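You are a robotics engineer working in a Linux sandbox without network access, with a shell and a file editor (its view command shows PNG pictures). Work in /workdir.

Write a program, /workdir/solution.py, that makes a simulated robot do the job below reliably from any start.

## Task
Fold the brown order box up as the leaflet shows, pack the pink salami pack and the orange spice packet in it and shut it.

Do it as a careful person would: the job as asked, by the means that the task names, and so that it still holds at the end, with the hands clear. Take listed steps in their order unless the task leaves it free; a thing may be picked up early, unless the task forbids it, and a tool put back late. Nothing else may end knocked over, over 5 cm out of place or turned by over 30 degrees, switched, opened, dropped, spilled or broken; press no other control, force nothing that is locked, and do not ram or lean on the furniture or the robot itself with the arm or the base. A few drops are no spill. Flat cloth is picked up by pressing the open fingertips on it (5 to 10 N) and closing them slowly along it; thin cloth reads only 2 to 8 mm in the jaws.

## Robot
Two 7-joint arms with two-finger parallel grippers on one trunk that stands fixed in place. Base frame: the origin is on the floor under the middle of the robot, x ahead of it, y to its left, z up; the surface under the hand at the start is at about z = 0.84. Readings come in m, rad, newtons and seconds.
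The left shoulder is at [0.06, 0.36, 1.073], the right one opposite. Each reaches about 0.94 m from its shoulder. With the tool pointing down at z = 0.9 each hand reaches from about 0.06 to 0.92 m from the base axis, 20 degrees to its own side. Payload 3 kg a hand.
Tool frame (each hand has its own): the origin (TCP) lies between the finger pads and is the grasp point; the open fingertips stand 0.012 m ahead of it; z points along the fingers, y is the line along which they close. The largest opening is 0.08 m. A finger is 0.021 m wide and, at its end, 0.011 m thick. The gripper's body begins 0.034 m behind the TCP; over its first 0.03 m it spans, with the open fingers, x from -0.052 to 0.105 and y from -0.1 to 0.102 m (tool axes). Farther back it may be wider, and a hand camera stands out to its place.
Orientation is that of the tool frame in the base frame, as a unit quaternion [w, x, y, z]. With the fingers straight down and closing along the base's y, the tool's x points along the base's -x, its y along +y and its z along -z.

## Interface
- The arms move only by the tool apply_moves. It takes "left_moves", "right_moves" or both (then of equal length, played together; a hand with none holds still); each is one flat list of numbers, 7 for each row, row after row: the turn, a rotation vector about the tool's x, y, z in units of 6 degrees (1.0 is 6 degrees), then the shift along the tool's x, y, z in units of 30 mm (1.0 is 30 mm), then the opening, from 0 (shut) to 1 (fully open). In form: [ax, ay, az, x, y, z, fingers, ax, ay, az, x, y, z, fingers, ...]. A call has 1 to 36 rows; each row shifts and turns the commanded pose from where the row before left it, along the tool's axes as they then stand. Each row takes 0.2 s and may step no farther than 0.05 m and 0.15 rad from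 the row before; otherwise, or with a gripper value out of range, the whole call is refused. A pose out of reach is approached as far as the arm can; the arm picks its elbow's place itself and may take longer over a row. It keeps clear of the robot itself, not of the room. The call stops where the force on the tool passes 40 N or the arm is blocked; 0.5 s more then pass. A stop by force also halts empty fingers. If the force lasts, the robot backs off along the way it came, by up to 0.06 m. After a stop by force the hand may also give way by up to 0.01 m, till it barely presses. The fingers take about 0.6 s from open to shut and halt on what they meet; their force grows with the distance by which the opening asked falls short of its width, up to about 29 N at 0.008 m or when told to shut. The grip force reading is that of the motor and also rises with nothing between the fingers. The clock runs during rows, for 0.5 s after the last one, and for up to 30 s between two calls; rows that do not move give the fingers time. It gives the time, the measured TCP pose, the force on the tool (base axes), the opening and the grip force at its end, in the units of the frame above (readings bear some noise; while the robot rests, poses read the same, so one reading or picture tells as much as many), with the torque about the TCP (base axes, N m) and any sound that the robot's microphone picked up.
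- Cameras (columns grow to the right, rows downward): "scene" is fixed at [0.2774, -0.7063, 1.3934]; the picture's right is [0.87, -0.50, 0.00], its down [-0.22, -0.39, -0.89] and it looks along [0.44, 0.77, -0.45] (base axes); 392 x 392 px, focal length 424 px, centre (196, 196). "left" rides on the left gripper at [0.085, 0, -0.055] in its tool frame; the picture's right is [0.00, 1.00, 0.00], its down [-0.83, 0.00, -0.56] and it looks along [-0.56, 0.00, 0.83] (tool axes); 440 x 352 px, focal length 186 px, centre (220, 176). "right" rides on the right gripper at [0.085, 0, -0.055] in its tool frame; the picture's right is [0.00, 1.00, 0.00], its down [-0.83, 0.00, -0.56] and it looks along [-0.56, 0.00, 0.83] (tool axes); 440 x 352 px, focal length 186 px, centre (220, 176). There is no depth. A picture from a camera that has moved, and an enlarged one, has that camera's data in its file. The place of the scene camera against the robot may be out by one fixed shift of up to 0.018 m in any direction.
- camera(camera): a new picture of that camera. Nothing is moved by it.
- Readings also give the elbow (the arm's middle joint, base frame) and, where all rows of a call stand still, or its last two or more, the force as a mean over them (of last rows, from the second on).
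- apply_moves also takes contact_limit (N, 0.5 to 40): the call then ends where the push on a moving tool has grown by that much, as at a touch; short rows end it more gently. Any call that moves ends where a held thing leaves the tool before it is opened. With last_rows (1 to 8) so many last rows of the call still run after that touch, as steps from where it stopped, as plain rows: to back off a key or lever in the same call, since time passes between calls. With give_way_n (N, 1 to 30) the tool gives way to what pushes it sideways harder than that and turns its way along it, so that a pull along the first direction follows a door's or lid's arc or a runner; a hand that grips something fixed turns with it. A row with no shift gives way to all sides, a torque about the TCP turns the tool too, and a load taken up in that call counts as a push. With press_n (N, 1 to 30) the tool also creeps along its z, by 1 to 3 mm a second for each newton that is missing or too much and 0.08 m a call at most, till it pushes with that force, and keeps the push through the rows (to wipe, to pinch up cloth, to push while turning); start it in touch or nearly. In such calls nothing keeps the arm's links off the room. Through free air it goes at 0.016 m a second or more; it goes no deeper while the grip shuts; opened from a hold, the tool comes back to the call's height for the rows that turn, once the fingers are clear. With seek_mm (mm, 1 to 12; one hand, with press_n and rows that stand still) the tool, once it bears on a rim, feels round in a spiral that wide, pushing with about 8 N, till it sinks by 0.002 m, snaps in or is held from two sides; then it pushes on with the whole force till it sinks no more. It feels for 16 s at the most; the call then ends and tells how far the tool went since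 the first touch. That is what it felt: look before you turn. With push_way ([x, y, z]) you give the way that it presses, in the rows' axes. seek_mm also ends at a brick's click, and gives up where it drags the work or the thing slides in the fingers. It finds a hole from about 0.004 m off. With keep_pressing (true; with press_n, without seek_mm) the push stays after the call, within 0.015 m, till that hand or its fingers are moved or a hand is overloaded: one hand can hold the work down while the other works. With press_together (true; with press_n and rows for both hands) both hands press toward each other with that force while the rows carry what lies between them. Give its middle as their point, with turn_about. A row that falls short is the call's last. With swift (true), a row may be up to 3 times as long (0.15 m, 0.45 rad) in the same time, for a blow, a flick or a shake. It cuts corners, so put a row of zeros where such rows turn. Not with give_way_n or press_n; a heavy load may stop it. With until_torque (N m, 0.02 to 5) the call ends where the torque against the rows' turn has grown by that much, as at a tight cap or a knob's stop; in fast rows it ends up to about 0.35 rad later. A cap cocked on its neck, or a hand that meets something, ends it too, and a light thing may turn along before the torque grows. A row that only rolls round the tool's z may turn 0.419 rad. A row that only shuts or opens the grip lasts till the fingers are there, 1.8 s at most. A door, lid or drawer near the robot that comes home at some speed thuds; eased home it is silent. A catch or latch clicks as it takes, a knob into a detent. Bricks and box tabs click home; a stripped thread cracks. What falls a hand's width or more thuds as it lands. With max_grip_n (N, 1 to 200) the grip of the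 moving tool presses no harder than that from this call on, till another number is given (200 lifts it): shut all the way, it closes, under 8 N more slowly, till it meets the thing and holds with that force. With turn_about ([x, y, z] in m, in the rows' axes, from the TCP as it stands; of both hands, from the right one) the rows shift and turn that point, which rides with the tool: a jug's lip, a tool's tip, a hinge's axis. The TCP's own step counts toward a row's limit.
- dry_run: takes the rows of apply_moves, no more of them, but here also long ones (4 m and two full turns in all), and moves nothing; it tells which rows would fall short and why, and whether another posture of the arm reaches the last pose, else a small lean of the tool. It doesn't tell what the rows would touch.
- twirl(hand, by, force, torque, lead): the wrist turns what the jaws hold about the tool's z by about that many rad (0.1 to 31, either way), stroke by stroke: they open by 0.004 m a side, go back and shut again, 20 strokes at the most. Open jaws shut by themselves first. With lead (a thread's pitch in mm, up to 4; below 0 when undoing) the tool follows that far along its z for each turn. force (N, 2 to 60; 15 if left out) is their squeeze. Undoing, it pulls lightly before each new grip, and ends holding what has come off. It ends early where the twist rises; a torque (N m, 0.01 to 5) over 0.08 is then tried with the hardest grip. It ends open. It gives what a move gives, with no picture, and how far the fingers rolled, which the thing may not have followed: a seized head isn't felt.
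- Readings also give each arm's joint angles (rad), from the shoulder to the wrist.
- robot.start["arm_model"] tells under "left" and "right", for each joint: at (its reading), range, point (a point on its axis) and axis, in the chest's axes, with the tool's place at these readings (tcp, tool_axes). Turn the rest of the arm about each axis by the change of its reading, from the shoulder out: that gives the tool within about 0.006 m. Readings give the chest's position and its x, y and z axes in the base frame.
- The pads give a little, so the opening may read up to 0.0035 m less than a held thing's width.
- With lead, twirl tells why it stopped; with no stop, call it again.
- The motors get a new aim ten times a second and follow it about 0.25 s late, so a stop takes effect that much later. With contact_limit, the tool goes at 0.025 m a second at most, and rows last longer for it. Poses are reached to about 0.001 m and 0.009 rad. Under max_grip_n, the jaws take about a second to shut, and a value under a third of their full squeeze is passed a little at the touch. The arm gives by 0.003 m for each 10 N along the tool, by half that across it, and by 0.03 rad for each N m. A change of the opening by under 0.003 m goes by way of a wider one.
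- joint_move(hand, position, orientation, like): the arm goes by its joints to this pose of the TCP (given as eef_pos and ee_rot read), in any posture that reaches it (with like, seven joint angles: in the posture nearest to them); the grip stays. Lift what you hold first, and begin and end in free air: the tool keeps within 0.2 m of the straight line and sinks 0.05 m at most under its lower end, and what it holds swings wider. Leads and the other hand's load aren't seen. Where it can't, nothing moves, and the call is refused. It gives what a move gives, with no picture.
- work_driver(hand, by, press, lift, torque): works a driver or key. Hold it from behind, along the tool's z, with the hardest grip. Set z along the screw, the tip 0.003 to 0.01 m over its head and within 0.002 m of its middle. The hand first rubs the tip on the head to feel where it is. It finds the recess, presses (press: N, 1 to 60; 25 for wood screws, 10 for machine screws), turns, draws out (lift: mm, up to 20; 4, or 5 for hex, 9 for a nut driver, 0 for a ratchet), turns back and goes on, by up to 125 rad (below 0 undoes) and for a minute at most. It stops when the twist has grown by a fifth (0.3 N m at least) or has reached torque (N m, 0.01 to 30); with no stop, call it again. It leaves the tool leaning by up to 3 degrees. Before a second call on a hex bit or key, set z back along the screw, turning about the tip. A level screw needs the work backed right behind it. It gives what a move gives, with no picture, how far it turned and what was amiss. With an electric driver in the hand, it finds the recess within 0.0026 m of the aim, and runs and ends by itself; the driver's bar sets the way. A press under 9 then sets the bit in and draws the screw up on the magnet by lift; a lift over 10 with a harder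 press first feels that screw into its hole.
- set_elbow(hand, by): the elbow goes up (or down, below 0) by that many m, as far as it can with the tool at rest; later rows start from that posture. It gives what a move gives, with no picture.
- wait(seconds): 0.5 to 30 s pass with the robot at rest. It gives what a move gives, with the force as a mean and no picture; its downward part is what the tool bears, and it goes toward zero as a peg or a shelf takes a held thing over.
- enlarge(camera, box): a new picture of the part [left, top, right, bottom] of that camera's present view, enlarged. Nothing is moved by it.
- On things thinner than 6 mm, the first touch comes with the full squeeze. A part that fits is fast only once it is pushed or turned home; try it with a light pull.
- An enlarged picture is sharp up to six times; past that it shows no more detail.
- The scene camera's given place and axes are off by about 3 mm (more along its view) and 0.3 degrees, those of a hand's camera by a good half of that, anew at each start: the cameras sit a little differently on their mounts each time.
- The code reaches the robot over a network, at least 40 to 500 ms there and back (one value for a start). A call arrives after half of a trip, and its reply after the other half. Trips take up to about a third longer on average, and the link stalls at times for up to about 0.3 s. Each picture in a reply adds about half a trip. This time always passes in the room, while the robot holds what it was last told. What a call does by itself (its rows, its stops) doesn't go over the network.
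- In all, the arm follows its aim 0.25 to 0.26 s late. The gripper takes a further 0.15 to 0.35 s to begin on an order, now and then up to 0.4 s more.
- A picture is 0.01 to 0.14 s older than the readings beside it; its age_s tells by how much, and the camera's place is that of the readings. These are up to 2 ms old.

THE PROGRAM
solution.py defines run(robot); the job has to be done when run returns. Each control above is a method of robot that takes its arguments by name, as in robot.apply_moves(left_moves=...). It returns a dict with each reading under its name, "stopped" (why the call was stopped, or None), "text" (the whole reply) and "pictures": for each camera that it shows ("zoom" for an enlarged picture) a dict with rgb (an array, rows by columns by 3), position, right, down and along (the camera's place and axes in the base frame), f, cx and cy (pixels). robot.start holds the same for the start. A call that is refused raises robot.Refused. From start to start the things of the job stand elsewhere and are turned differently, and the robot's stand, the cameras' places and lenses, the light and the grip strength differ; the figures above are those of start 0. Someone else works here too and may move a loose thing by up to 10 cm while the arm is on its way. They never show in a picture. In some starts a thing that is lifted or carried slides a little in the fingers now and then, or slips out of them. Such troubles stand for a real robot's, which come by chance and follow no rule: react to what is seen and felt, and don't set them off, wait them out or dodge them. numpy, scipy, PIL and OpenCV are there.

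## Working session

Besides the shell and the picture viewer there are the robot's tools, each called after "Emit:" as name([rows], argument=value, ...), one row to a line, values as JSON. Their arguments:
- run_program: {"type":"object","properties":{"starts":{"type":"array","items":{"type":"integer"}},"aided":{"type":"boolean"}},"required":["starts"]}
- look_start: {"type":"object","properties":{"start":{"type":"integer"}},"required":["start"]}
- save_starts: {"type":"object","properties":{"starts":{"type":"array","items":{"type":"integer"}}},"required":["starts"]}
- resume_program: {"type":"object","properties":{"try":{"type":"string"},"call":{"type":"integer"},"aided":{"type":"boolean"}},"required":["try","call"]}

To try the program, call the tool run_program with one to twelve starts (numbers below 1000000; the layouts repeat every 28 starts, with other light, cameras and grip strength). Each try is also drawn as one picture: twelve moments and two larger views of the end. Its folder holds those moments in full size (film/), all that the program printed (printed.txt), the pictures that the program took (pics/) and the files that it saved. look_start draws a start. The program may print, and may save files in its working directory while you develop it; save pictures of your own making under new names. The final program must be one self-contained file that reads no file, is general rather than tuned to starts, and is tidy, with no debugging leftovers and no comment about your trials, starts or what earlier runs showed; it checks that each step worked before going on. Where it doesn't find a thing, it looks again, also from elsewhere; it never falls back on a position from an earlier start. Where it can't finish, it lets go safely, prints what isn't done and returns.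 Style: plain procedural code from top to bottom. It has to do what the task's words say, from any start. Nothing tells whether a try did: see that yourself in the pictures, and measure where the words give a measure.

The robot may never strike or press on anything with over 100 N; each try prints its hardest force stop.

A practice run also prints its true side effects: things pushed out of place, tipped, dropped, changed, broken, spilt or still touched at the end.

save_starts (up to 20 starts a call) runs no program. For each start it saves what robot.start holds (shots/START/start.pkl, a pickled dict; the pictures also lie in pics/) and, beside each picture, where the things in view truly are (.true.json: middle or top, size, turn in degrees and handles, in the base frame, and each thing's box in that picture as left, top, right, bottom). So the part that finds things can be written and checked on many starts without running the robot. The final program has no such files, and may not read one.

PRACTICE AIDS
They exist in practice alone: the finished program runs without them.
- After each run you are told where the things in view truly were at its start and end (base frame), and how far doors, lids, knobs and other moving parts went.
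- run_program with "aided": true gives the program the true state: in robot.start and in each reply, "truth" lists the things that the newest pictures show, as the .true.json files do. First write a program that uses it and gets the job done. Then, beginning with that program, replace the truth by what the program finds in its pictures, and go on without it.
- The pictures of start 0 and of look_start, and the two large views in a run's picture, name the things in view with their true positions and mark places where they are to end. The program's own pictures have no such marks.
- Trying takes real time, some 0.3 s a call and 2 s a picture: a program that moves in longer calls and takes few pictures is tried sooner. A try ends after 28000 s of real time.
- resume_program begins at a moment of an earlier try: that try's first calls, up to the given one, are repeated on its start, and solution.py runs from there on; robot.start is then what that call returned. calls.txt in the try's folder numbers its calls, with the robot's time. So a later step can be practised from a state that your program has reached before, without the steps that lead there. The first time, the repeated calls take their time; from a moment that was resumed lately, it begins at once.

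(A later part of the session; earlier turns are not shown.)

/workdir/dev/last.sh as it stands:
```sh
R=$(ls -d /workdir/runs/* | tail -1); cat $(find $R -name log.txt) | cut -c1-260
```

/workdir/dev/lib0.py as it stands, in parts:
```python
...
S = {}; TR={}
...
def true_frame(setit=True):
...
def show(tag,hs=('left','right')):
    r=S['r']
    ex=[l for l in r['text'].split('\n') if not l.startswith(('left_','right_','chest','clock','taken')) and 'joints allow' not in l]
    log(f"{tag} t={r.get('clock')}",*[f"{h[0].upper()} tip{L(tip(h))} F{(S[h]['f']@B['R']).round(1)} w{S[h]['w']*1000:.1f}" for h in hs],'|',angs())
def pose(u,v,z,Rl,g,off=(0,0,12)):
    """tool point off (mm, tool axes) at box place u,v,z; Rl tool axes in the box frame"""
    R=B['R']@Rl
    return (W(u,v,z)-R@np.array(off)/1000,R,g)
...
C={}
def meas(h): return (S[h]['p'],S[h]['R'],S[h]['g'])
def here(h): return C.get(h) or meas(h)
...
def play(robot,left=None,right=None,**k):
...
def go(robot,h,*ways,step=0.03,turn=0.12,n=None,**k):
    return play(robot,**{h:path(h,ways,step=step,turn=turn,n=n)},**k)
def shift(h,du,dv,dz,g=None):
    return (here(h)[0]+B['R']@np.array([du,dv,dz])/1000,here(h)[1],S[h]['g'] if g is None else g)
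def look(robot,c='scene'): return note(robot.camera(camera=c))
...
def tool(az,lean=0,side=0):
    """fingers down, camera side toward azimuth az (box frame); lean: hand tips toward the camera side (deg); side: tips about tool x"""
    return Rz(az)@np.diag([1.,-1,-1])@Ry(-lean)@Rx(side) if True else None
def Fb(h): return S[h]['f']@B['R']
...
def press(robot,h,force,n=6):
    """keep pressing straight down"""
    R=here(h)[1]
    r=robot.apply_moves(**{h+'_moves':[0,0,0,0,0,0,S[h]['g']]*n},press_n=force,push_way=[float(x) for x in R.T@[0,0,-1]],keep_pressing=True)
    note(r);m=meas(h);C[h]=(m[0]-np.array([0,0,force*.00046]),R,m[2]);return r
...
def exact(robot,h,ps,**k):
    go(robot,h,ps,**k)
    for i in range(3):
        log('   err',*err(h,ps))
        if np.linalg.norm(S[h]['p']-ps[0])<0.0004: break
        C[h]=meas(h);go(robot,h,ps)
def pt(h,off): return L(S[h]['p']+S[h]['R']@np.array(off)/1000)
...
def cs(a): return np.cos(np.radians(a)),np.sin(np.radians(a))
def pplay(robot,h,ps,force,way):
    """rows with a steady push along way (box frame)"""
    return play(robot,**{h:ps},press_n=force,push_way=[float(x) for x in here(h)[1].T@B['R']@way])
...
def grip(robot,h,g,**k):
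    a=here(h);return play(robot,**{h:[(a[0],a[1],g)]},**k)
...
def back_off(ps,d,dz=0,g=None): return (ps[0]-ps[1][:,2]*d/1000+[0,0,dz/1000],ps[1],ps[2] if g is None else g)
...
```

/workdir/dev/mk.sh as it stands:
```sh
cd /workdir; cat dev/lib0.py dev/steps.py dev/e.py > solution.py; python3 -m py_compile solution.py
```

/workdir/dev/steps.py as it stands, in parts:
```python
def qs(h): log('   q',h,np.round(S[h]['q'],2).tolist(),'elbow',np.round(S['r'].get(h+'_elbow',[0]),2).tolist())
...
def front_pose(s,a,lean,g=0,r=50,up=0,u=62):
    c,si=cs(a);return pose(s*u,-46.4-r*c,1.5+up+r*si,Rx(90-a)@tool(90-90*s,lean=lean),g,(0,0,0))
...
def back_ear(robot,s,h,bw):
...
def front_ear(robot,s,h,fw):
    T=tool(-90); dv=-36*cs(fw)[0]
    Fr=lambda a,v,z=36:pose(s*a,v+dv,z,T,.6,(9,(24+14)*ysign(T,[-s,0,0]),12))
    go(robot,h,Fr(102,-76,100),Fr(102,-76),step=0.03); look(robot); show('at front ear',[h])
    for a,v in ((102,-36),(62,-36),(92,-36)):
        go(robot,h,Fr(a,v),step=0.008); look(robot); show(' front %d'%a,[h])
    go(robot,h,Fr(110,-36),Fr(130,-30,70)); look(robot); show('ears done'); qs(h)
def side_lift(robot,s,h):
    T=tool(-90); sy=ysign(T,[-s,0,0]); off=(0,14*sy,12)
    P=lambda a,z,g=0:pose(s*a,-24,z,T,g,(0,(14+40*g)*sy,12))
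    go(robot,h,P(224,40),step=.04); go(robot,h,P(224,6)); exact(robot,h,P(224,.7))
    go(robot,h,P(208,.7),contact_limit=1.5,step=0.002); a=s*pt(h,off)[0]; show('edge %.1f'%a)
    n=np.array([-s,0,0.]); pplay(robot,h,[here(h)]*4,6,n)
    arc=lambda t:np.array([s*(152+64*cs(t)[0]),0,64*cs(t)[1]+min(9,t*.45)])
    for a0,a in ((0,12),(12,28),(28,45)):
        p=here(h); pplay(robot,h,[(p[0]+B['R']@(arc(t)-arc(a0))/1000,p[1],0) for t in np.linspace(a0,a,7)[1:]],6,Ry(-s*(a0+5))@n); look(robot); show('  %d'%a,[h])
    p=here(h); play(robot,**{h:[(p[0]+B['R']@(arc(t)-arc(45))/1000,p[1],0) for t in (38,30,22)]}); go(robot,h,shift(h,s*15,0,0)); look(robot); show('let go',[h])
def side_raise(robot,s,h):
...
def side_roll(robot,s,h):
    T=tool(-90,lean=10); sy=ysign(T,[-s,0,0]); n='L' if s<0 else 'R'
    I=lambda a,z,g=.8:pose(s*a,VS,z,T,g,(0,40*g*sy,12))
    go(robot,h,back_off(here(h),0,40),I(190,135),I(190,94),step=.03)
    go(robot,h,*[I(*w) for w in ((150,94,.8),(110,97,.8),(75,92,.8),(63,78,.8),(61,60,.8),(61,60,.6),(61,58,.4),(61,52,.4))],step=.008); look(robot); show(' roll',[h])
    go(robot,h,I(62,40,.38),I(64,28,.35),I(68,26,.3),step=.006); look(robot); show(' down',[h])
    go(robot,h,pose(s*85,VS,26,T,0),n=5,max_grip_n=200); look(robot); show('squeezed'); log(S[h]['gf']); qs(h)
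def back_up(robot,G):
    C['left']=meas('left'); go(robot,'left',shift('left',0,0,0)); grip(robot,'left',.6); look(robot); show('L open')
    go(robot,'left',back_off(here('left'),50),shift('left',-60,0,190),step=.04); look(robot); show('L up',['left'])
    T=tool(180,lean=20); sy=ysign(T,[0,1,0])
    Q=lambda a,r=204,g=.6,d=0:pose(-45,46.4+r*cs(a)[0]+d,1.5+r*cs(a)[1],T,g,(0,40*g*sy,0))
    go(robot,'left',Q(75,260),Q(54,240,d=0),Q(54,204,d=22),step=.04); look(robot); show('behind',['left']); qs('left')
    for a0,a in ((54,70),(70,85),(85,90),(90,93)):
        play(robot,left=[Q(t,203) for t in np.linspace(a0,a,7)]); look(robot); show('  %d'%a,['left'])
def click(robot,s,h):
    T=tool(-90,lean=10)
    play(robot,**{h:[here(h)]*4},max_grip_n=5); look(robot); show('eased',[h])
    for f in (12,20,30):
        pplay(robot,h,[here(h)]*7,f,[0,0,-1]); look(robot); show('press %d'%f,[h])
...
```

View /workdir/runs/044_start14/film.png

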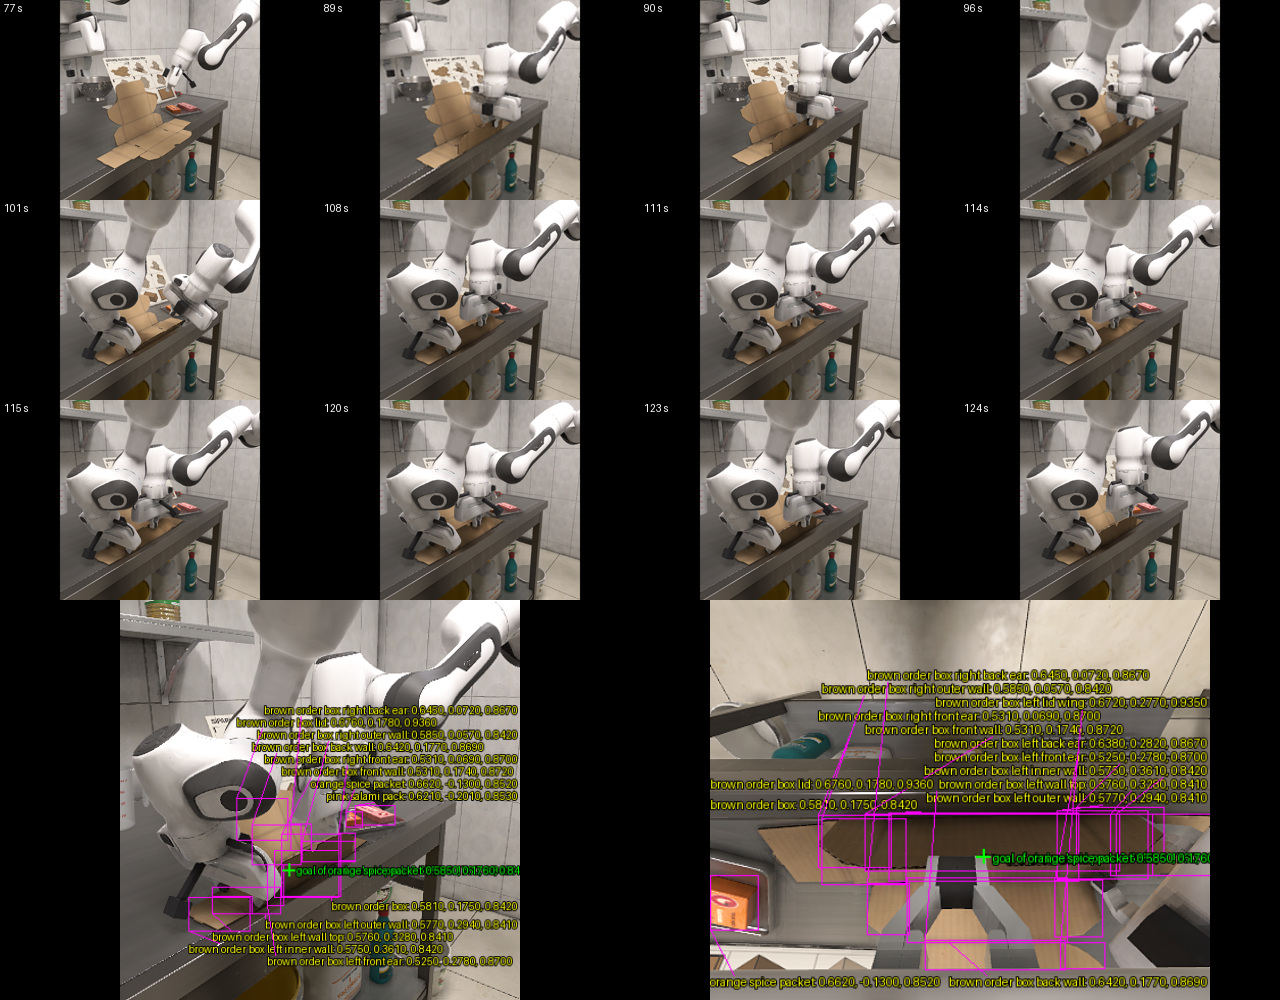

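```bash
cd /workdir
tail -3 runs/044_start14/calls.txt; cat > dev/e.py <<'E'
def wall_up(robot,s,h):
    T=tool(-90); P=lambda a,r=50,d=0:pose(s*60,-46.4-r*cs(a)[0]-1.5*cs(a)[1]-d,1.5+r*cs(a)[1]-1.5*cs(a)[0],T,0,(-9,0,12))
    go(robot,h,P(75,110,30),P(55,50,12),step=.03); look(robot); show('before',[h]); qs(h)
    for a0,a in ((55,97),(97,78)):
        play(robot,**{h:[P(t) for t in np.linspace(a0,a,int(abs(a-a0)/4)+3)]}); look(robot); show('  %d'%a,[h])
    go(robot,h,P(75,50,10),P(85,100,10)); look(robot); show('off')
def main(robot):
    look(robot); true_frame()
    S['left']['g']=.8; S['right']['g']=0; show('start')
    go(robot,'right',shift('right',120,0,0))
    back_ear(robot,1,'right',62)
    look(robot); true_frame()
    front_ear(robot,1,'right',84)
    wall_up(robot,1,'right')
    look(robot); true_frame()
    side_lift(robot,1,'right')
    side_raise(robot,1,'right')
    side_roll(robot,1,'right')
E
sh dev/mk.sh
```

```text
98 122.8 s camera
99 124.0 s apply_moves
100 124.1 s camera
```

Emit:
resume_program(try="044_start14", call=100, aided=true)

```text
start 14: the program ran to its end; ended at 204 s after 78 calls; force stops 0; side effects: order left side is still touched; picture: runs/045_start14/film.png
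truly, at the start (base frame, m): brown order box middle [0.607, 0.181, 0.841], turned -86.0 degrees; pink salami pack middle [0.621, -0.201, 0.853], turned -22.0 degrees; brown order box inside top [0.611, 0.181, 0.843], turned -86.0 degrees; orange spice packet middle [0.662, -0.13, 0.852], turned -31.0 degrees; small steel tray middle [0.639, -0.165, 0.846], turned -26.0 degrees; brown order box right inner wall middle [0.619, -0.004, 0.841], turned to -0.0 degrees (shut 90.0, open 0.0); brown order box right wall top middle [0.617, 0.028, 0.841], turned to -0.0 degrees (shut 90.0, open 0.0); brown order box right front ear middle [0.539, 0.071, 0.841], turned to -0.0 degrees (shut 90.0, open 0.0); brown order box left front ear middle [0.525, 0.281, 0.841], turned to -0.0 degrees (shut 90.0, open 0.0); brown order box right outer wall middle [0.615, 0.062, 0.841], turned to -0.0 degrees (shut 90.0, open 0.0); brown order box left outer wall middle [0.599, 0.3, 0.841], turned to -0.0 degrees (shut 90.0, open 0.0); brown order box front wall middle [0.531, 0.176, 0.841], turned to 0.0 degrees (shut 90.0, open 0.0); brown order box left wall top middle [0.597, 0.334, 0.841], turned to -0.0 degrees (shut 90.0, open 0.0); brown order box left inner wall middle [0.595, 0.366, 0.841], turned to -0.0 degrees (shut 90.0, open 0.0); brown order box right back ear middle [0.689, 0.081, 0.841], turned to 0.0 degrees (shut 90.0, open 0.0); brown order box left back ear middle [0.676, 0.291, 0.841], turned to 0.0 degrees (shut 90.0, open 0.0)
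truly, at the end (base frame, m): brown order box middle [0.583, 0.176, 0.842], turned -87.0 degrees; pink salami pack middle [0.621, -0.201, 0.853], turned -22.0 degrees; brown order box inside top [0.587, 0.176, 0.843], turned -87.0 degrees; orange spice packet middle [0.662, -0.13, 0.852], turned -31.0 degrees; brown order box left outer wall middle [0.578, 0.295, 0.841], turned to -0.1 degrees (shut 90.0, open 0.0); brown order box left wall top middle [0.576, 0.328, 0.841], turned to 1.6 degrees (shut 90.0, open 0.0); brown order box right front ear middle [0.539, 0.068, 0.87], turned to 1.6 degrees (shut 90.0, open 0.0); brown order box left inner wall middle [0.575, 0.361, 0.842], turned to -0.0 degrees (shut 90.0, open 0.0); brown order box right outer wall middle [0.588, 0.057, 0.842], turned to -0.1 degrees (shut 90.0, open 0.0); brown order box left front ear middle [0.525, 0.278, 0.87], turned to -9.8 degrees (shut 90.0, open 0.0); brown order box right back ear middle [0.637, 0.087, 0.876], turned to 71.9 degrees (shut 90.0, open 0.0); brown order box left back ear middle [0.643, 0.283, 0.864], turned to -0.7 degrees (shut 90.0, open 0.0); brown order box right wall top middle [0.59, 0.023, 0.843], turned to 29.1 degrees (shut 90.0, open 0.0); brown order box front wall middle [0.533, 0.173, 0.872], turned to 83.6 degrees (shut 90.0, open 0.0); brown order box right inner wall middle [0.591, -0.006, 0.859], turned to -0.4 degrees (shut 90.0, open 0.0); brown order box back wall middle [0.649, 0.179, 0.865], turned to 50.7 degrees (shut 90.0, open 0.0)
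truly, parts that move: brown order box right inner wall turns from 90 (shut) to 0 (open) degrees: -0 at the start, -0.4 to 14.9 on the way, -0.4 at the end; brown order box right wall top turns from 90 (shut) to 0 (open) degrees: -0 at the start, -0 to 40.4 on the way, 29.1 at the end; brown order box right front ear turns from 90 (shut) to 0 (open) degrees: -0 at the start, -20.4 to 10.6 on the way, 1.6 at the end; brown order box left front ear turns from 90 (shut) to 0 (open) degrees: -0 at the start, -22.2 to 0.7 on the way, -9.8 at the end; brown order box right outer wall turns from 90 (shut) to 0 (open) degrees: -0 at the start, -4.6 to 3.3 on the way, -0.1 at the end; brown order box left outer wall turns from 90 (shut) to 0 (open) degrees: -0 at the start, -0.1 to 3.3 on the way, -0.1 at the end; brown order box front wall turns from 90 (shut) to 0 (open) degrees: 0 at the start, 0 to 147.5 on the way, 83.6 at the end; brown order box left wall top turns from 90 (shut) to 0 (open) degrees: -0 at the start, -0 to 1.6 on the way, 1.6 at the end
```

```bash
cd /workdir; sh dev/last.sh
```

```text
start t=None L tip[-129.7   -0.7    7. ] F[-1.2  0.6 24.8] w64.2 R tip[ 22.1 -88.   87.8] F[-0.1 -0.8  1.1] w0.0 | BW=62 FW=84 LBE=-1 LFE=-10 LWT=1 L=3 RBE=-1 RFE=-10 ROW=1 | box [0.  0.4 2. ] yaw -88.0 tilt 0
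at ear t=None R tip[168.9 115.4  33.3] F[ 0.1 -0.6  0.2] w79.7 | FW=84 LBE=-1 LFE=-10 LWT=1 RBE=-1 ROW=1 | box [-0.  -0.6  2. ] yaw -88.0 tilt 0
   q right [-0.09, 0.8, 0.64, 1.75, -0.69, 0.32, 0.08] elbow [0]
 corner 0 t=None R tip[160.9 107.1  33.6] F[ 0.3 -0.  -0.4] w79.6 | FW=84 LBE=-1 LFE=-10 LWT=1 ROW=1 | box [-0.  -0.6  2. ] yaw -88.0 tilt 0
 corner 12 t=None R tip[162.1  87.4  39.6] F[0.7 0.6 1. ] w79.2 | FW=84 LBE=-1 LFE=-10 LLW=-4 LWT=1 RBE=19 ROW=1 | box [-0.  -0.6  2. ] yaw -88.0 tilt 0
 corner 30 t=None R tip[167.   63.5  42. ] F[ 0.3  0.4 -0.2] w79.6 | LBE=-1 LFE=-10 LLW=-5 LWT=1 RBE=35 RFE=-10 ROW=1 | box [-0.  -0.6  2. ] yaw -88.0 tilt 0
 corner 55 t=None R tip[163.1  38.9  47.7] F[ 1.9 -0.2  0.6] w79.5 | LBE=-1 LFE=-10 LLW=-1 LWT=1 RBE=52 RFE=-10 ROW=1 | box [-0.  -0.6  2. ] yaw -88.0 tilt 0
 stroke 92 t=None R tip[138.9  46.8  45. ] F[ 1.4 -0.2  0.5] w64.5 | LBE=-1 LFE=-10 LLW=-1 LWT=1 RBE=79 RFE=-10 ROW=1 | box [-0.  -0.6  2. ] yaw -88.0 tilt 0
 stroke 75 t=None R tip[121.1  48.8  44.6] F[ 0.6 -0.   0.8] w64.5 | BW=42 LBE=-1 LFE=-10 LWT=1 RBE=110 RFE=-10 ROW=1 | box [-0.  -0.6  2. ] yaw -88.0 tilt 0
 stroke 60 t=None R tip[106.5  50.7  44. ] F[ 2.1 -0.6  0.6] w64.4 | BW=46 LBE=-1 LFE=-10 LOW=1 LWT=1 RBE=142 RFE=-10 ROW=1 | box [-0.  -0.6  3. ] yaw -88.0 tilt 1
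 stroke 92 t=None R tip[138.9  50.1  45.5] F[ 0.6 -0.2  2.1] w64.4 | LBE=-1 LFE=-10 LLW=-1 LWT=1 RBE=86 RFE=-10 ROW=1 | box [-0.  -0.6  1. ] yaw -88.0 tilt 0
   q right [0.26, 0.46, 0.39, 1.84, -0.5, 0.71, 0.92] elbow [0.25, -0.27, 1.32]
at front ear t=None R tip[140.  -70.6  35.8] F[-1.  -0.2 -0.7] w48.4 | FW=84 LBE=-1 LFE=-10 LLW=-1 LWT=1 RBE=72 RFE=-10 ROW=1 | box [-0.3  0.   2. ] yaw -88.0 tilt 0
 front 102 t=None R tip[140.3 -31.3  36. ] F[-1.  -2.7  0. ] w48.4 | FW=120 LBE=-1 LFE=-13 LLW=-1 LOW=1 LWT=1 RBE=72 RFE=11 RIW=2 ROW=-5 RWT=2 | box [-0.2  3.   3. ] yaw -87.0 tilt 1
 front 62 t=None R tip[100.3 -30.5  36.6] F[-0.  -0.9  0.4] w48.4 | FW=125 LBE=-1 LFE=-13 LLW=-1 LWT=1 RBE=72 RFE=1 RIW=1 RWT=1 | box [-0.2  3.   2. ] yaw -87.0 tilt 0
 front 92 t=None R tip[129.6 -29.9  37.2] F[ 0.4 -1.4  0.7] w48.4 | FW=124 LBE=-1 LFE=-13 LLW=-1 LWT=1 RBE=72 RFE=2 RIW=1 RWT=1 | box [-0.2  3.   2. ] yaw -87.0 tilt 0
ears done t=None L tip[-129.4    0.2    6.9] F[-0.4  1.3 22. ] w64.2 R tip[168.3 -24.   70.8] F[0.8 1.  0.2] w48.4 | FW=84 LBE=-1 LFE=-10 LLW=-1 LWT=1 RBE=72 RFE=2 RIW=1 RWT=1 | box [-0.2  3.   2. ] yaw -87.0 tilt 0
   q right [0.17, 0.45, 0.49, 1.92, -0.28, 0.84, 0.78] elbow [0]
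before t=None R tip[ 60.5 -97.3  41.5] F[ 1.3 -0.   0.6] w0.0 | BW=50 FW=84 LBE=-1 LFE=-10 LLW=-1 LWT=1 RBE=72 RFE=2 RWT=1 | box [-0.2  3.   2. ] yaw -87.0 tilt 0
   q right [0.35, 0.55, 0.52, 1.87, -0.36, 0.83, 1.03] elbow [0]
  97 t=None R tip[ 59.6 -50.   51.9] F[-0.4 -0.9  0.5] w0.0 | BW=50 FW=96 LBE=-1 LFE=-10 LLW=-1 LWT=1 RBE=72 RFE=2 RWT=1 | box [-0.2  3.   2. ] yaw -87.0 tilt 0
  78 t=None R tip[ 59.3 -65.9  50.7] F[ 0.   0.2 -0.4] w0.0 | BW=50 FW=84 LBE=-1 LFE=-10 LLW=-1 LWT=1 RBE=72 RFE=2 RWT=1 | box [-0.2  3.   2. ] yaw -87.0 tilt 0
off t=None L tip[-129.3    0.1    6.9] F[-0.1  2.5 24.2] w64.2 R tip[ 60.3 -75.4 101.3] F[-0.4  0.4  0.7] w0.0 | BW=50 FW=84 LBE=-1 LFE=-10 LLW=-1 LWT=1 RBE=72 RFE=2 RWT=1 | box [-0.2  3.   2. ] yaw -87.0 tilt 0
   err [0.  0.8 0.4] [ 0.  -0.1  0.1]
   err [-0.6 -0.8 -0.1] [ 0.  -0.1  0.1]
   err [ 0.5  0.5 -0.1] [0.3 0.4 0.1]
edge 211.4 t=168.3 L tip[-129.5   -0.3    6.9] F[-0.3  1.1 25.5] w64.2 R tip[225.4 -24.4   1.9] F[-0.8  0.5  0. ] w0.0 | FW=84 LBE=-1 LFE=-10 LLW=-1 LWT=1 RFE=2 RIW=1 RWT=1 | box [-0.4 -0.6  2. ] yaw -87.0 tilt 0
  12 t=None R tip[222.2 -24.   20.3] F[3.4 1.3 0.9] w0.0 | FW=84 LBE=-1 LFE=-10 LLW=-1 LWT=1 RFE=2 RIW=6 ROW=3 RWT=7 | box [-0.4  0.4  2. ] yaw -87.0 tilt 0
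  28 t=None R tip[213.4 -24.2  39.9] F[ 2.9 -0.1  0.5] w0.0 | FW=84 LBE=-1 LFE=-10 LLW=-1 LWT=1 RBE=72 RFE=2 RIW=15 ROW=3 RWT=18 | box [-0.4  0.4  2. ] yaw -87.0 tilt 0
  45 t=None R tip[199.7 -24.   53.9] F[ 2.6 -0.9  0.4] w0.0 | FW=84 LBE=-1 LFE=-10 LLW=-1 LWT=1 RBE=72 RFE=2 RIW=15 ROW=2 RWT=38 | box [-0.4  0.4  2. ] yaw -87.0 tilt 0
let go t=None R tip[227.2 -25.1  32.4] F[ 0.2  0.4 -0.6] w0.0 | FW=84 LBE=-1 LFE=-10 LLW=-1 LWT=1 RFE=2 RIW=1 RWT=15 | box [-0.4 -0.6  2. ] yaw -87.0 tilt 0
behind t=None R tip[176.1 -22.8  21.2] F[ 0.3 -0.5 -0.7] w79.7 | FW=84 LBE=-1 LFE=-10 LLW=-1 LWT=1 RBE=72 RFE=2 RIW=1 RWT=15 | box [-0.4 -0.6  2. ] yaw -87.0 tilt 0
  40 t=None R tip[143.4 -22.6  79.3] F[ 0.9 -0.1  0.3] w80.0 | FW=84 LBE=-1 LFE=-10 LLW=-1 LOW=3 LWT=1 RBE=72 RFE=2 RIW=12 ROW=3 RWT=40 | box [-0.4 -0.6  7. ] yaw -87.0 tilt 3
  90 t=None R tip[ 64.7 -21.7 119.2] F[-0.8  0.1 -0.2] w39.9 | BW=51 FW=84 LBE=-1 LFE=-10 LLW=-2 LWT=2 RBE=72 RFE=2 | box [-0.4 -0.6  2. ] yaw -87.0 tilt 0
  130 t=None R tip[ 37.5 -22.  106.9] F[-0.1  0.2  0.1] w39.9 | BW=51 FW=84 LBE=-1 LFE=-10 LLW=-2 LWT=2 L=2 RBE=72 RFE=2 | box [-0.4 -0.6  2. ] yaw -87.0 tilt 0
  170 t=None R tip[ 21.  -21.9  79.1] F[-0.2 -0.9  0.7] w39.9 | BW=51 FW=84 LBE=-1 LFE=-10 LLW=-1 LWT=2 L=2 RBE=72 RFE=2 | box [-0.4 -0.6  2. ] yaw -87.0 tilt 0
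let go t=None R tip[140.5 -22.7 107.3] F[-0.5  0.  -0.4] w39.9 | FW=84 LBE=-1 LFE=-10 LLW=-1 LWT=2 RBE=72 RFE=2 RWT=29 | box [-0.4 -0.6  2. ] yaw -87.0 tilt 0
 roll t=None R tip[ 75.3 -15.6  52.6] F[0.2 0.1 0.2] w32.3 | BW=51 FW=84 LBE=-1 LFE=-10 LWT=2 RBE=72 RFE=2 RWT=29 | box [-0.4 -0.6  2. ] yaw -87.0 tilt 0
 down t=None R tip[ 78.7 -15.9  27.2] F[ 0.8 -0.8  0.6] w24.1 | BW=51 FW=84 LBE=-1 LFE=-10 LWT=2 RBE=72 RFE=2 RWT=29 | box [-0.4 -0.6  2. ] yaw -87.0 tilt 0
squeezed t=None L tip[-129.6   -0.5    6.9] F[-0.1  1.5 25.4] w64.2 R tip[ 83.1 -15.8  26.1] F[0.  0.4 0.6] w0.0 | BW=51 FW=84 LBE=-1 LFE=-10 LWT=2 RBE=72 RFE=2 RWT=29 | box [-0.4 -0.6  2. ] yaw -87.0 tilt 0
29.2
   q right [0.34, 0.64, 0.44, 1.78, -0.56, 0.71, 1.05] elbow [0]
```

```bash
cd /workdir
cat >> dev/steps.py <<'E'
def front_hold(robot,s,h):
    """hand h pinches the standing front wall at side s and presses it down"""
    p=front_pose(s,85,30,.4)
    go(robot,h,back_off(p,60,60),back_off(p,50),step=.04); go(robot,h,p,step=.015); grip(robot,h,0); look(robot); show('pinch'); qs(h)
    go(robot,h,front_pose(s,88,30,0)); press(robot,h,12,8); look(robot); true_frame(); show('held')
E
cat > dev/e.py <<'E'
def main(robot):
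    look(robot); true_frame()
    S['left']['g']=.8; S['right']['g']=0; show('start')
    go(robot,'right',shift('right',150,0,20))
    C['left']=meas('left'); go(robot,'left',shift('left',0,0,20),shift('left',-20,0,130))
    front_hold(robot,-1,'left')
    back_ear(robot,1,'right',62)
    look(robot); true_frame()
    front_ear(robot,1,'right',88)
    look(robot); true_frame()
    side_lift(robot,1,'right')
    side_raise(robot,1,'right')
    side_roll(robot,1,'right')
E
sh dev/mk.sh
```

```text
(no output)
```

Emit:
resume_program(try="044_start14", call=100, aided=true)

```text
start 14: the program ran to its end; ended at 201 s after 78 calls; force stops 0; side effects: order front is still touched; order right front ear is still touched; order left front ear is still touched; picture: runs/046_start14/film.png
truly, at the start (base frame, m): brown order box middle [0.607, 0.181, 0.841], turned -86.0 degrees; pink salami pack middle [0.621, -0.201, 0.853], turned -22.0 degrees; brown order box inside top [0.611, 0.181, 0.843], turned -86.0 degrees; orange spice packet middle [0.662, -0.13, 0.852], turned -31.0 degrees; small steel tray middle [0.639, -0.165, 0.846], turned -26.0 degrees; brown order box right inner wall middle [0.619, -0.004, 0.841], turned to -0.0 degrees (shut 90.0, open 0.0); brown order box right wall top middle [0.617, 0.028, 0.841], turned to -0.0 degrees (shut 90.0, open 0.0); brown order box right front ear middle [0.539, 0.071, 0.841], turned to -0.0 degrees (shut 90.0, open 0.0); brown order box left front ear middle [0.525, 0.281, 0.841], turned to -0.0 degrees (shut 90.0, open 0.0); brown order box right outer wall middle [0.615, 0.062, 0.841], turned to -0.0 degrees (shut 90.0, open 0.0); brown order box left outer wall middle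 [0.599, 0.3, 0.841], turned to -0.0 degrees (shut 90.0, open 0.0); brown order box front wall middle [0.531, 0.176, 0.841], turned to 0.0 degrees (shut 90.0, open 0.0); brown order box left wall top middle [0.597, 0.334, 0.841], turned to -0.0 degrees (shut 90.0, open 0.0); brown order box left inner wall middle [0.595, 0.366, 0.841], turned to -0.0 degrees (shut 90.0, open 0.0); brown order box right back ear middle [0.689, 0.081, 0.841], turned to 0.0 degrees (shut 90.0, open 0.0); brown order box left back ear middle [0.676, 0.291, 0.841], turned to 0.0 degrees (shut 90.0, open 0.0)
truly, at the end (base frame, m): brown order box middle [0.579, 0.174, 0.842], turned -88.0 degrees; pink salami pack middle [0.621, -0.201, 0.853], turned -22.0 degrees; brown order box inside top [0.583, 0.174, 0.843], turned -88.0 degrees; orange spice packet middle [0.662, -0.13, 0.852], turned -31.0 degrees; brown order box right front ear middle [0.553, 0.088, 0.871], turned to 90.5 degrees (shut 90.0, open 0.0); brown order box left front ear middle [0.526, 0.277, 0.87], turned to -7.7 degrees (shut 90.0, open 0.0); brown order box right outer wall middle [0.582, 0.055, 0.842], turned to 0.2 degrees (shut 90.0, open 0.0); brown order box front wall middle [0.531, 0.173, 0.872], turned to 87.8 degrees (shut 90.0, open 0.0); brown order box right back ear middle [0.631, 0.083, 0.876], turned to 69.5 degrees (shut 90.0, open 0.0); brown order box right wall top middle [0.583, 0.021, 0.842], turned to 1.3 degrees (shut 90.0, open 0.0); brown order box left outer wall middle [0.575, 0.293, 0.842], turned to 0.3 degrees (shut 90.0, open 0.0); brown order box right inner wall middle [0.584, -0.012, 0.843], turned to 1.3 degrees (shut 90.0, open 0.0); brown order box left wall top middle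 [0.575, 0.327, 0.842], turned to 0.9 degrees (shut 90.0, open 0.0); brown order box back wall middle [0.644, 0.176, 0.866], turned to 51.5 degrees (shut 90.0, open 0.0); brown order box left back ear middle [0.641, 0.281, 0.864], turned to -1.0 degrees (shut 90.0, open 0.0); brown order box right lid wing middle [0.692, 0.078, 0.925], turned to 0.0 degrees (shut 90.0, open 0.0)
truly, parts that move: brown order box right inner wall turns from 90 (shut) to 0 (open) degrees: -0 at the start, -0 to 1.3 on the way, 1.3 at the end; brown order box right wall top turns from 90 (shut) to 0 (open) degrees: -0 at the start, -0 to 1.3 on the way, 1.3 at the end; brown order box right front ear turns from 90 (shut) to 0 (open) degrees: -0 at the start, -9.5 to 163.3 on the way, 90.5 at the end; brown order box left front ear turns from 90 (shut) to 0 (open) degrees: -0 at the start, -10 to -0 on the way, -7.7 at the end; brown order box right outer wall turns from 90 (shut) to 0 (open) degrees: -0 at the start, -0 to 0.8 on the way, 0.2 at the end; brown order box left outer wall turns from 90 (shut) to 0 (open) degrees: -0 at the start, -0.1 to 0.3 on the way, 0.3 at the end; brown order box front wall turns from 90 (shut) to 0 (open) degrees: 0 at the start, 0 to 88.6 on the way, 87.8 at the end; brown order box left wall top turns from 90 (shut) to 0 (open) degrees: -0 at the start, -0 to 1.3 on the way, 0.9 at the end
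```

```bash
cd /workdir; sh dev/last.sh | cut -c1-220
```

```text
start t=None L tip[-129.7   -0.7    7. ] F[-1.2  0.6 24.8] w64.2 R tip[ 22.1 -88.   87.8] F[-0.1 -0.8  1.1] w0.0 | BW=62 FW=84 LBE=-1 LFE=-10 LWT=1 L=3 RBE=-1 RFE=-10 ROW=1 | box [0.  0.4 2. ] yaw -88.0 tilt 0
pinch t=None L tip[-54.7 -54.   31.7] F[0.1 0.5 0.6] w2.8 R tip[171.7 -88.  108.3] F[-0.2  0.  -0.1] w0.0 | BW=61 FW=85 LBE=-1 LFE=-8 LWT=1 RFE=-10 | box [ 3.8 -5.7  2. ] yaw -89.0 tilt 0
   q left [-0.16, 0.14, 0.35, 2.49, 1.0, 0.54, -2.26] elbow [0]
held t=None L tip[-58.4 -47.1  31.5] F[ 1.1 -3.  11.8] w2.8 R tip[167.9 -83.9 108.5] F[-0.1  0.   0.1] w0.0 | BW=61 FW=88 LBE=-1 LFE=-8 LWT=1 RFE=-10 | box [-0.  -0.4  2. ] yaw -88.0 tilt 0
at ear t=None R tip[168.7 115.3  33.7] F[-0.9 -0.1 -0.1] w79.8 | BW=61 FW=88 LBE=-1 LFE=-8 LWT=1 RBE=-1 | box [0.  0.6 2. ] yaw -88.0 tilt 0
   q right [-0.08, 0.78, 0.61, 1.78, -0.65, 0.29, 0.06] elbow [0]
 corner 0 t=None R tip[160.2 106.8  34.4] F[ 3.1 -0.   1.2] w79.3 | BW=61 FW=88 LBE=-1 LFE=-8 LWT=1 RBE=1 | box [0.  0.6 1. ] yaw -88.0 tilt 0
 corner 12 t=None R tip[161.   87.1  39.1] F[ 0.6  0.1 -0.2] w79.5 | BW=74 FW=88 LBE=-1 LFE=-8 LWT=1 RBE=14 | box [0.  0.6 2. ] yaw -88.0 tilt 0
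 corner 30 t=None R tip[166.9  62.9  42.3] F[ 0.4  0.7 -0.4] w79.6 | BW=76 FW=88 LBE=-1 LFE=-8 LWT=1 RBE=30 RFE=-10 | box [0.  0.6 2. ] yaw -88.0 tilt 0
 corner 55 t=None R tip[163.4  38.6  46.6] F[ 1.2  0.2 -0.1] w79.5 | BW=71 FW=89 LBE=-1 LFE=-8 LWT=1 RBE=50 RFE=-10 | box [0.  0.6 2. ] yaw -88.0 tilt 1
 stroke 92 t=None R tip[138.3  45.8  45. ] F[ 1.6 -0.4  3.2] w64.2 | BW=51 FW=88 LBE=-1 LFE=-8 LWT=1 RBE=77 RFE=-10 | box [-0.9  1.6  1. ] yaw -88.0 tilt 0
 stroke 75 t=None R tip[121.4  49.   44.6] F[ 0.6 -0.2  1.8] w64.3 | BW=47 FW=88 LBE=-1 LFE=-8 LWT=1 RBE=106 RFE=-10 | box [-0.9  1.6  1. ] yaw -88.0 tilt 0
 stroke 60 t=None R tip[105.8  50.2  43.7] F[ 1.3  0.5 -0.7] w64.3 | BW=50 FW=88 LBE=-1 LFE=-8 LWT=1 RBE=139 RFE=-10 | box [-0.9  1.6  2. ] yaw -88.0 tilt 0
 stroke 92 t=None R tip[138.1  50.8  45.2] F[ 0.1 -0.7  1.3] w64.2 | BW=44 FW=88 LBE=-1 LFE=-8 LWT=1 RBE=84 RFE=-10 | box [-0.9  1.6  1. ] yaw -88.0 tilt 0
   q right [0.3, 0.44, 0.35, 1.87, -0.47, 0.69, 0.92] elbow [0.25, -0.27, 1.32]
at front ear t=None R tip[140.5 -69.   36.7] F[-0.1  0.4 -0.1] w48.5 | BW=50 FW=88 LBE=-1 LFE=-8 LWT=1 RBE=70 RFE=-10 | box [-0.4 -0.4  2. ] yaw -88.0 tilt 0
 front 102 t=None R tip[139.8 -29.3  36.4] F[ 1.4 -1.   0.5] w48.1 | BW=51 FW=88 LBE=-1 LFE=-8 LWT=1 RBE=70 RFE=73 | box [-1.3  1.6  2. ] yaw -87.0 tilt 0
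 front 62 t=None R tip[ 99.8 -28.   36.4] F[0.3 0.6 1.6] w48.6 | BW=51 FW=88 LBE=-1 LFE=-8 LWT=1 RBE=70 RFE=163 | box [-0.4 -0.4  2. ] yaw -89.0 tilt 0
 front 92 t=None R tip[130.5 -28.8  36.3] F[ 0.4 -0.2  0.1] w48.4 | BW=51 FW=88 LBE=-1 LFE=-8 LWT=1 RBE=70 RFE=97 | box [-0.4  0.6  2. ] yaw -89.0 tilt 0
ears done t=None L tip[-59.3 -46.8  31.4] F[-1.9  0.2 10.2] w2.8 R tip[168.  -22.5  69.7] F[-0.4  0.  -1.3] w48.4 | BW=51 FW=88 LBE=-1 LFE=-8 LWT=1 RBE=70 RFE=84 | box [-0.4  0.6  2. ] yaw -88.0 tilt 0
   q right [0.21, 0.43, 0.45, 1.93, -0.26, 0.83, 0.76] elbow [0]
   err [-0.4  0.1  0.5] [-0.1 -0.  -0.2]
   err [-0.3 -0.6 -0.4] [-0.1 -0.   0.4]
   err [0.4 0.2 0.8] [ 0.5  0.1 -0.1]
edge 223.2 t=166.0 L tip[-58.2 -47.1  31.3] F[ 0.   0.3 12.7] w2.8 R tip[237.2 -24.3  -0.1] F[ 0.3 -0.6 -0.7] w0.0 | BW=51 FW=88 LBE=-1 LFE=-8 LWT=1 RFE=84 | box [0.4 0.4 2. ] yaw -88.0 tilt 0
  12 t=None R tip[218.1 -23.4  19. ] F[-0.2  1.3  0.6] w0.0 | BW=51 FW=88 LBE=-1 LFE=-8 LWT=1 RFE=84 RIW=1 ROW=1 RWT=1 | box [0.4 0.4 2. ] yaw -88.0 tilt 0
  28 t=None R tip[199.5 -23.9  34.9] F[0.2 0.5 0.7] w0.0 | BW=51 FW=88 LBE=-1 LFE=-8 LWT=1 RBE=70 RFE=84 RIW=1 ROW=1 RWT=1 | box [0.4 0.4 2. ] yaw -88.0 tilt 0
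  45 t=None R tip[178.3 -24.   43.6] F[-0.4 -0.8 -0.2] w0.0 | BW=51 FW=88 LBE=-1 LFE=-8 LWT=1 RBE=70 RFE=84 RIW=1 ROW=1 RWT=1 | box [0.4 0.4 2. ] yaw -88.0 tilt 0
let go t=None R tip[206.6 -24.6  22.3] F[1.2 0.2 0.6] w0.0 | BW=51 FW=88 LBE=-1 LFE=-8 LWT=1 RBE=70 RFE=84 RIW=1 ROW=1 RWT=1 | box [0.4 0.4 2. ] yaw -88.0 tilt 0
behind t=None R tip[175.9 -22.5  20.9] F[-0.6  0.  -0.3] w79.5 | BW=51 FW=88 LBE=-1 LFE=-8 LWT=1 RBE=70 RFE=84 RIW=1 RWT=1 | box [0.4 0.4 2. ] yaw -88.0 tilt 0
  40 t=None R tip[142.8 -21.5  78.9] F[-0.8  0.7 -0.1] w79.5 | BW=51 FW=88 LBE=-1 LFE=-8 LWT=1 RBE=70 RFE=84 RIW=1 RWT=1 | box [0.4 0.4 2. ] yaw -88.0 tilt 0
  90 t=None R tip[ 65.7 -21.7 118.3] F[0.2 0.2 0.1] w40.1 | BW=51 FW=88 LBE=-1 LFE=-8 LWT=1 RBE=70 RFE=84 RWT=1 | box [0.4 0.4 2. ] yaw -88.0 tilt 0
  130 t=None R tip[ 38.7 -21.6 106.5] F[ 0.8 -0.8  0.6] w40.1 | BW=51 FW=88 LBE=-1 LFE=-8 LWT=1 L=3 RBE=70 RFE=84 | box [0.4 0.4 2. ] yaw -88.0 tilt 0
  170 t=None R tip[ 21.5 -22.5  79. ] F[0.6 0.4 0.1] w40.1 | BW=51 FW=88 LBE=-1 LFE=-8 LWT=1 L=3 RBE=70 RFE=84 | box [0.4 0.4 2. ] yaw -88.0 tilt 0
let go t=None R tip[140.7 -22.3 106.9] F[-0.  -0.1 -0.1] w40.1 | BW=51 FW=88 LBE=-1 LFE=-8 LWT=1 RBE=70 RFE=84 RIW=1 RWT=1 | box [0.4 0.4 2. ] yaw -88.0 tilt 0
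 roll t=None R tip[ 76.4 -15.2  51.8] F[-0.5  0.1  0.3] w32.2 | BW=51 FW=88 LBE=-1 LFE=-8 LWT=1 RBE=70 RFE=84 RIW=1 RWT=1 | box [0.4 0.4 2. ] yaw -88.0 tilt 0
 down t=None R tip[ 79.6 -15.4  26.4] F[-0.5  0.  -0.5] w24.1 | BW=51 FW=88 LBE=-1 LFE=-8 LWT=1 RBE=70 RFE=84 RIW=1 RWT=1 | box [0.4 0.4 2. ] yaw -88.0 tilt 0
squeezed t=None L tip[-59.3 -47.2  31.3] F[-1.8  0.2 11.1] w2.8 R tip[ 83.9 -15.2  26.6] F[-2.7  0.5 -0.1] w2.1 | BW=52 FW=88 LBE=-1 LFE=-8 LWT=1 RBE=70 RFE=90 RIW=1 RWT=1 | box [-0.6  0.4  2. ] yaw -88.0 tilt 0
38.9
   q right [0.38, 0.61, 0.4, 1.8, -0.54, 0.69, 1.06] elbow [0]
```

```bash
cd /workdir; python3 - <<'E'
s=open('dev/steps.py').read()
a=s.index("    go(robot,h,P(224,40),step=.04)"); b=s.index("    arc=lambda t:np.array([s*(152")
s=s[:a]+"""    go(robot,h,P(224,40),step=.04); go(robot,h,P(224,6)); exact(robot,h,P(224,1.3))
    n=np.array([-s,0,0.])
    for i in range(3):
        pplay(robot,h,[here(h)]*7,6,n); show('edge %.1f'%(s*pt(h,off)[0]),[h])
        if -Fb(h)@n>4: break
"""+s[b:]
open('dev/steps.py','w').write(s)
E
grep -n "" runs/046_start14/calls.txt | sed -n '138,152p'; cat > dev/e.py <<'E'
def main(robot):
    look(robot); true_frame()
    S['left']['g']=0; S['right']['g']=.6; show('start')
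    side_lift(robot,1,'right')
    side_raise(robot,1,'right')
    side_roll(robot,1,'right')
    back_up(robot,0)
    click(robot,1,'right')
E
sh dev/mk.sh
```

```text
138:138 158.0 s apply_moves
139:139 158.1 s camera
140:140 159.3 s apply_moves
141:141 159.3 s camera
142:142 159.4 s camera
143:143 160.9 s apply_moves
144:144 161.9 s apply_moves
145:145 162.7 s apply_moves
146:146 163.4 s apply_moves
147:147 164.2 s apply_moves
148:148 165.0 s apply_moves
149:149 166.0 s apply_moves
150:150 167.3 s apply_moves
151:151 169.1 s apply_moves
152:152 169.2 s camera
```

Emit:
resume_program(try="046_start14", call=142, aided=true)

```text
start 14: the program ran to its end; ended at 227 s after 60 calls; force stops 0; side effects: order front is still touched; order flap is still touched; order right side is still touched; order right roll is still touched; order right inner is still touched; picture: runs/047_start14/film.png
truly, at the start (base frame, m): brown order box middle [0.607, 0.181, 0.841], turned -86.0 degrees; pink salami pack middle [0.621, -0.201, 0.853], turned -22.0 degrees; brown order box inside top [0.611, 0.181, 0.843], turned -86.0 degrees; orange spice packet middle [0.662, -0.13, 0.852], turned -31.0 degrees; small steel tray middle [0.639, -0.165, 0.846], turned -26.0 degrees; brown order box right inner wall middle [0.619, -0.004, 0.841], turned to -0.0 degrees (shut 90.0, open 0.0); brown order box right wall top middle [0.617, 0.028, 0.841], turned to -0.0 degrees (shut 90.0, open 0.0); brown order box right front ear middle [0.539, 0.071, 0.841], turned to -0.0 degrees (shut 90.0, open 0.0); brown order box left front ear middle [0.525, 0.281, 0.841], turned to -0.0 degrees (shut 90.0, open 0.0); brown order box right outer wall middle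 [0.615, 0.062, 0.841], turned to -0.0 degrees (shut 90.0, open 0.0); brown order box left outer wall middle [0.599, 0.3, 0.841], turned to -0.0 degrees (shut 90.0, open 0.0); brown order box front wall middle [0.531, 0.176, 0.841], turned to 0.0 degrees (shut 90.0, open 0.0); brown order box left wall top middle [0.597, 0.334, 0.841], turned to -0.0 degrees (shut 90.0, open 0.0); brown order box left inner wall middle [0.595, 0.366, 0.841], turned to -0.0 degrees (shut 90.0, open 0.0); brown order box right back ear middle [0.689, 0.081, 0.841], turned to 0.0 degrees (shut 90.0, open 0.0); brown order box left back ear middle [0.676, 0.291, 0.841], turned to 0.0 degrees (shut 90.0, open 0.0)
truly, at the end (base frame, m): brown order box middle [0.579, 0.176, 0.841], turned -89.0 degrees; pink salami pack middle [0.621, -0.201, 0.853], turned -22.0 degrees; brown order box inside top [0.583, 0.176, 0.843], turned -89.0 degrees; orange spice packet middle [0.662, -0.13, 0.852], turned -31.0 degrees; brown order box right front ear middle [0.553, 0.09, 0.872], turned to 89.4 degrees (shut 90.0, open 0.0); brown order box right inner wall middle [0.581, 0.094, 0.874], turned to 98.5 degrees (shut 90.0, open 0.0); brown order box right outer wall middle [0.581, 0.087, 0.872], turned to 89.8 degrees (shut 90.0, open 0.0); brown order box right wall top middle [0.581, 0.09, 0.903], turned to 80.9 degrees (shut 90.0, open 0.0); brown order box right back ear middle [0.608, 0.091, 0.871], turned to 89.4 degrees (shut 90.0, open 0.0); brown order box tuck flap middle [0.614, 0.176, 1.018], turned to 2.3 degrees (shut 90.0, open 0.0); brown order box front wall middle [0.531, 0.174, 0.872], turned to 86.5 degrees (shut 90.0, open 0.0); brown order box right lid wing middle [0.624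, 0.077, 0.947], turned to 0.0 degrees (shut 90.0, open 0.0); brown order box back wall middle [0.626, 0.176, 0.872], turned to 88.8 degrees (shut 90.0, open 0.0); brown order box lid middle [0.622, 0.176, 0.947], turned to 7.2 degrees (shut 90.0, open 0.0); brown order box left lid wing middle [0.62, 0.275, 0.947], turned to 0.2 degrees (shut 90.0, open 0.0); brown order box left back ear middle [0.624, 0.282, 0.87], turned to -1.0 degrees (shut 90.0, open 0.0)
truly, parts that move: brown order box right inner wall turns from 90 (shut) to 0 (open) degrees: -0 at the start, -0 to 111.6 on the way, 98.5 at the end; brown order box right wall top turns from 90 (shut) to 0 (open) degrees: -0 at the start, -0 to 85.6 on the way, 80.9 at the end; brown order box right front ear turns from 90 (shut) to 0 (open) degrees: -0 at the start, -9.5 to 163.3 on the way, 89.4 at the end; brown order box left front ear turns from 90 (shut) to 0 (open) degrees: -0 at the start, -10 to -0 on the way, -8.4 at the end; brown order box right outer wall turns from 90 (shut) to 0 (open) degrees: -0 at the start, -0.1 to 90.4 on the way, 89.8 at the end; brown order box left outer wall turns from 90 (shut) to 0 (open) degrees: -0 at the start, -0.1 to 0.6 on the way, 0.6 at the end; brown order box front wall turns from 90 (shut) to 0 (open) degrees: 0 at the start, 0 to 88.3 on the way, 86.5 at the end; brown order box left wall top turns from 90 (shut) to 0 (open) degrees: -0 at the start, -0 to 1.3 on the way, 0.9 at the end
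```

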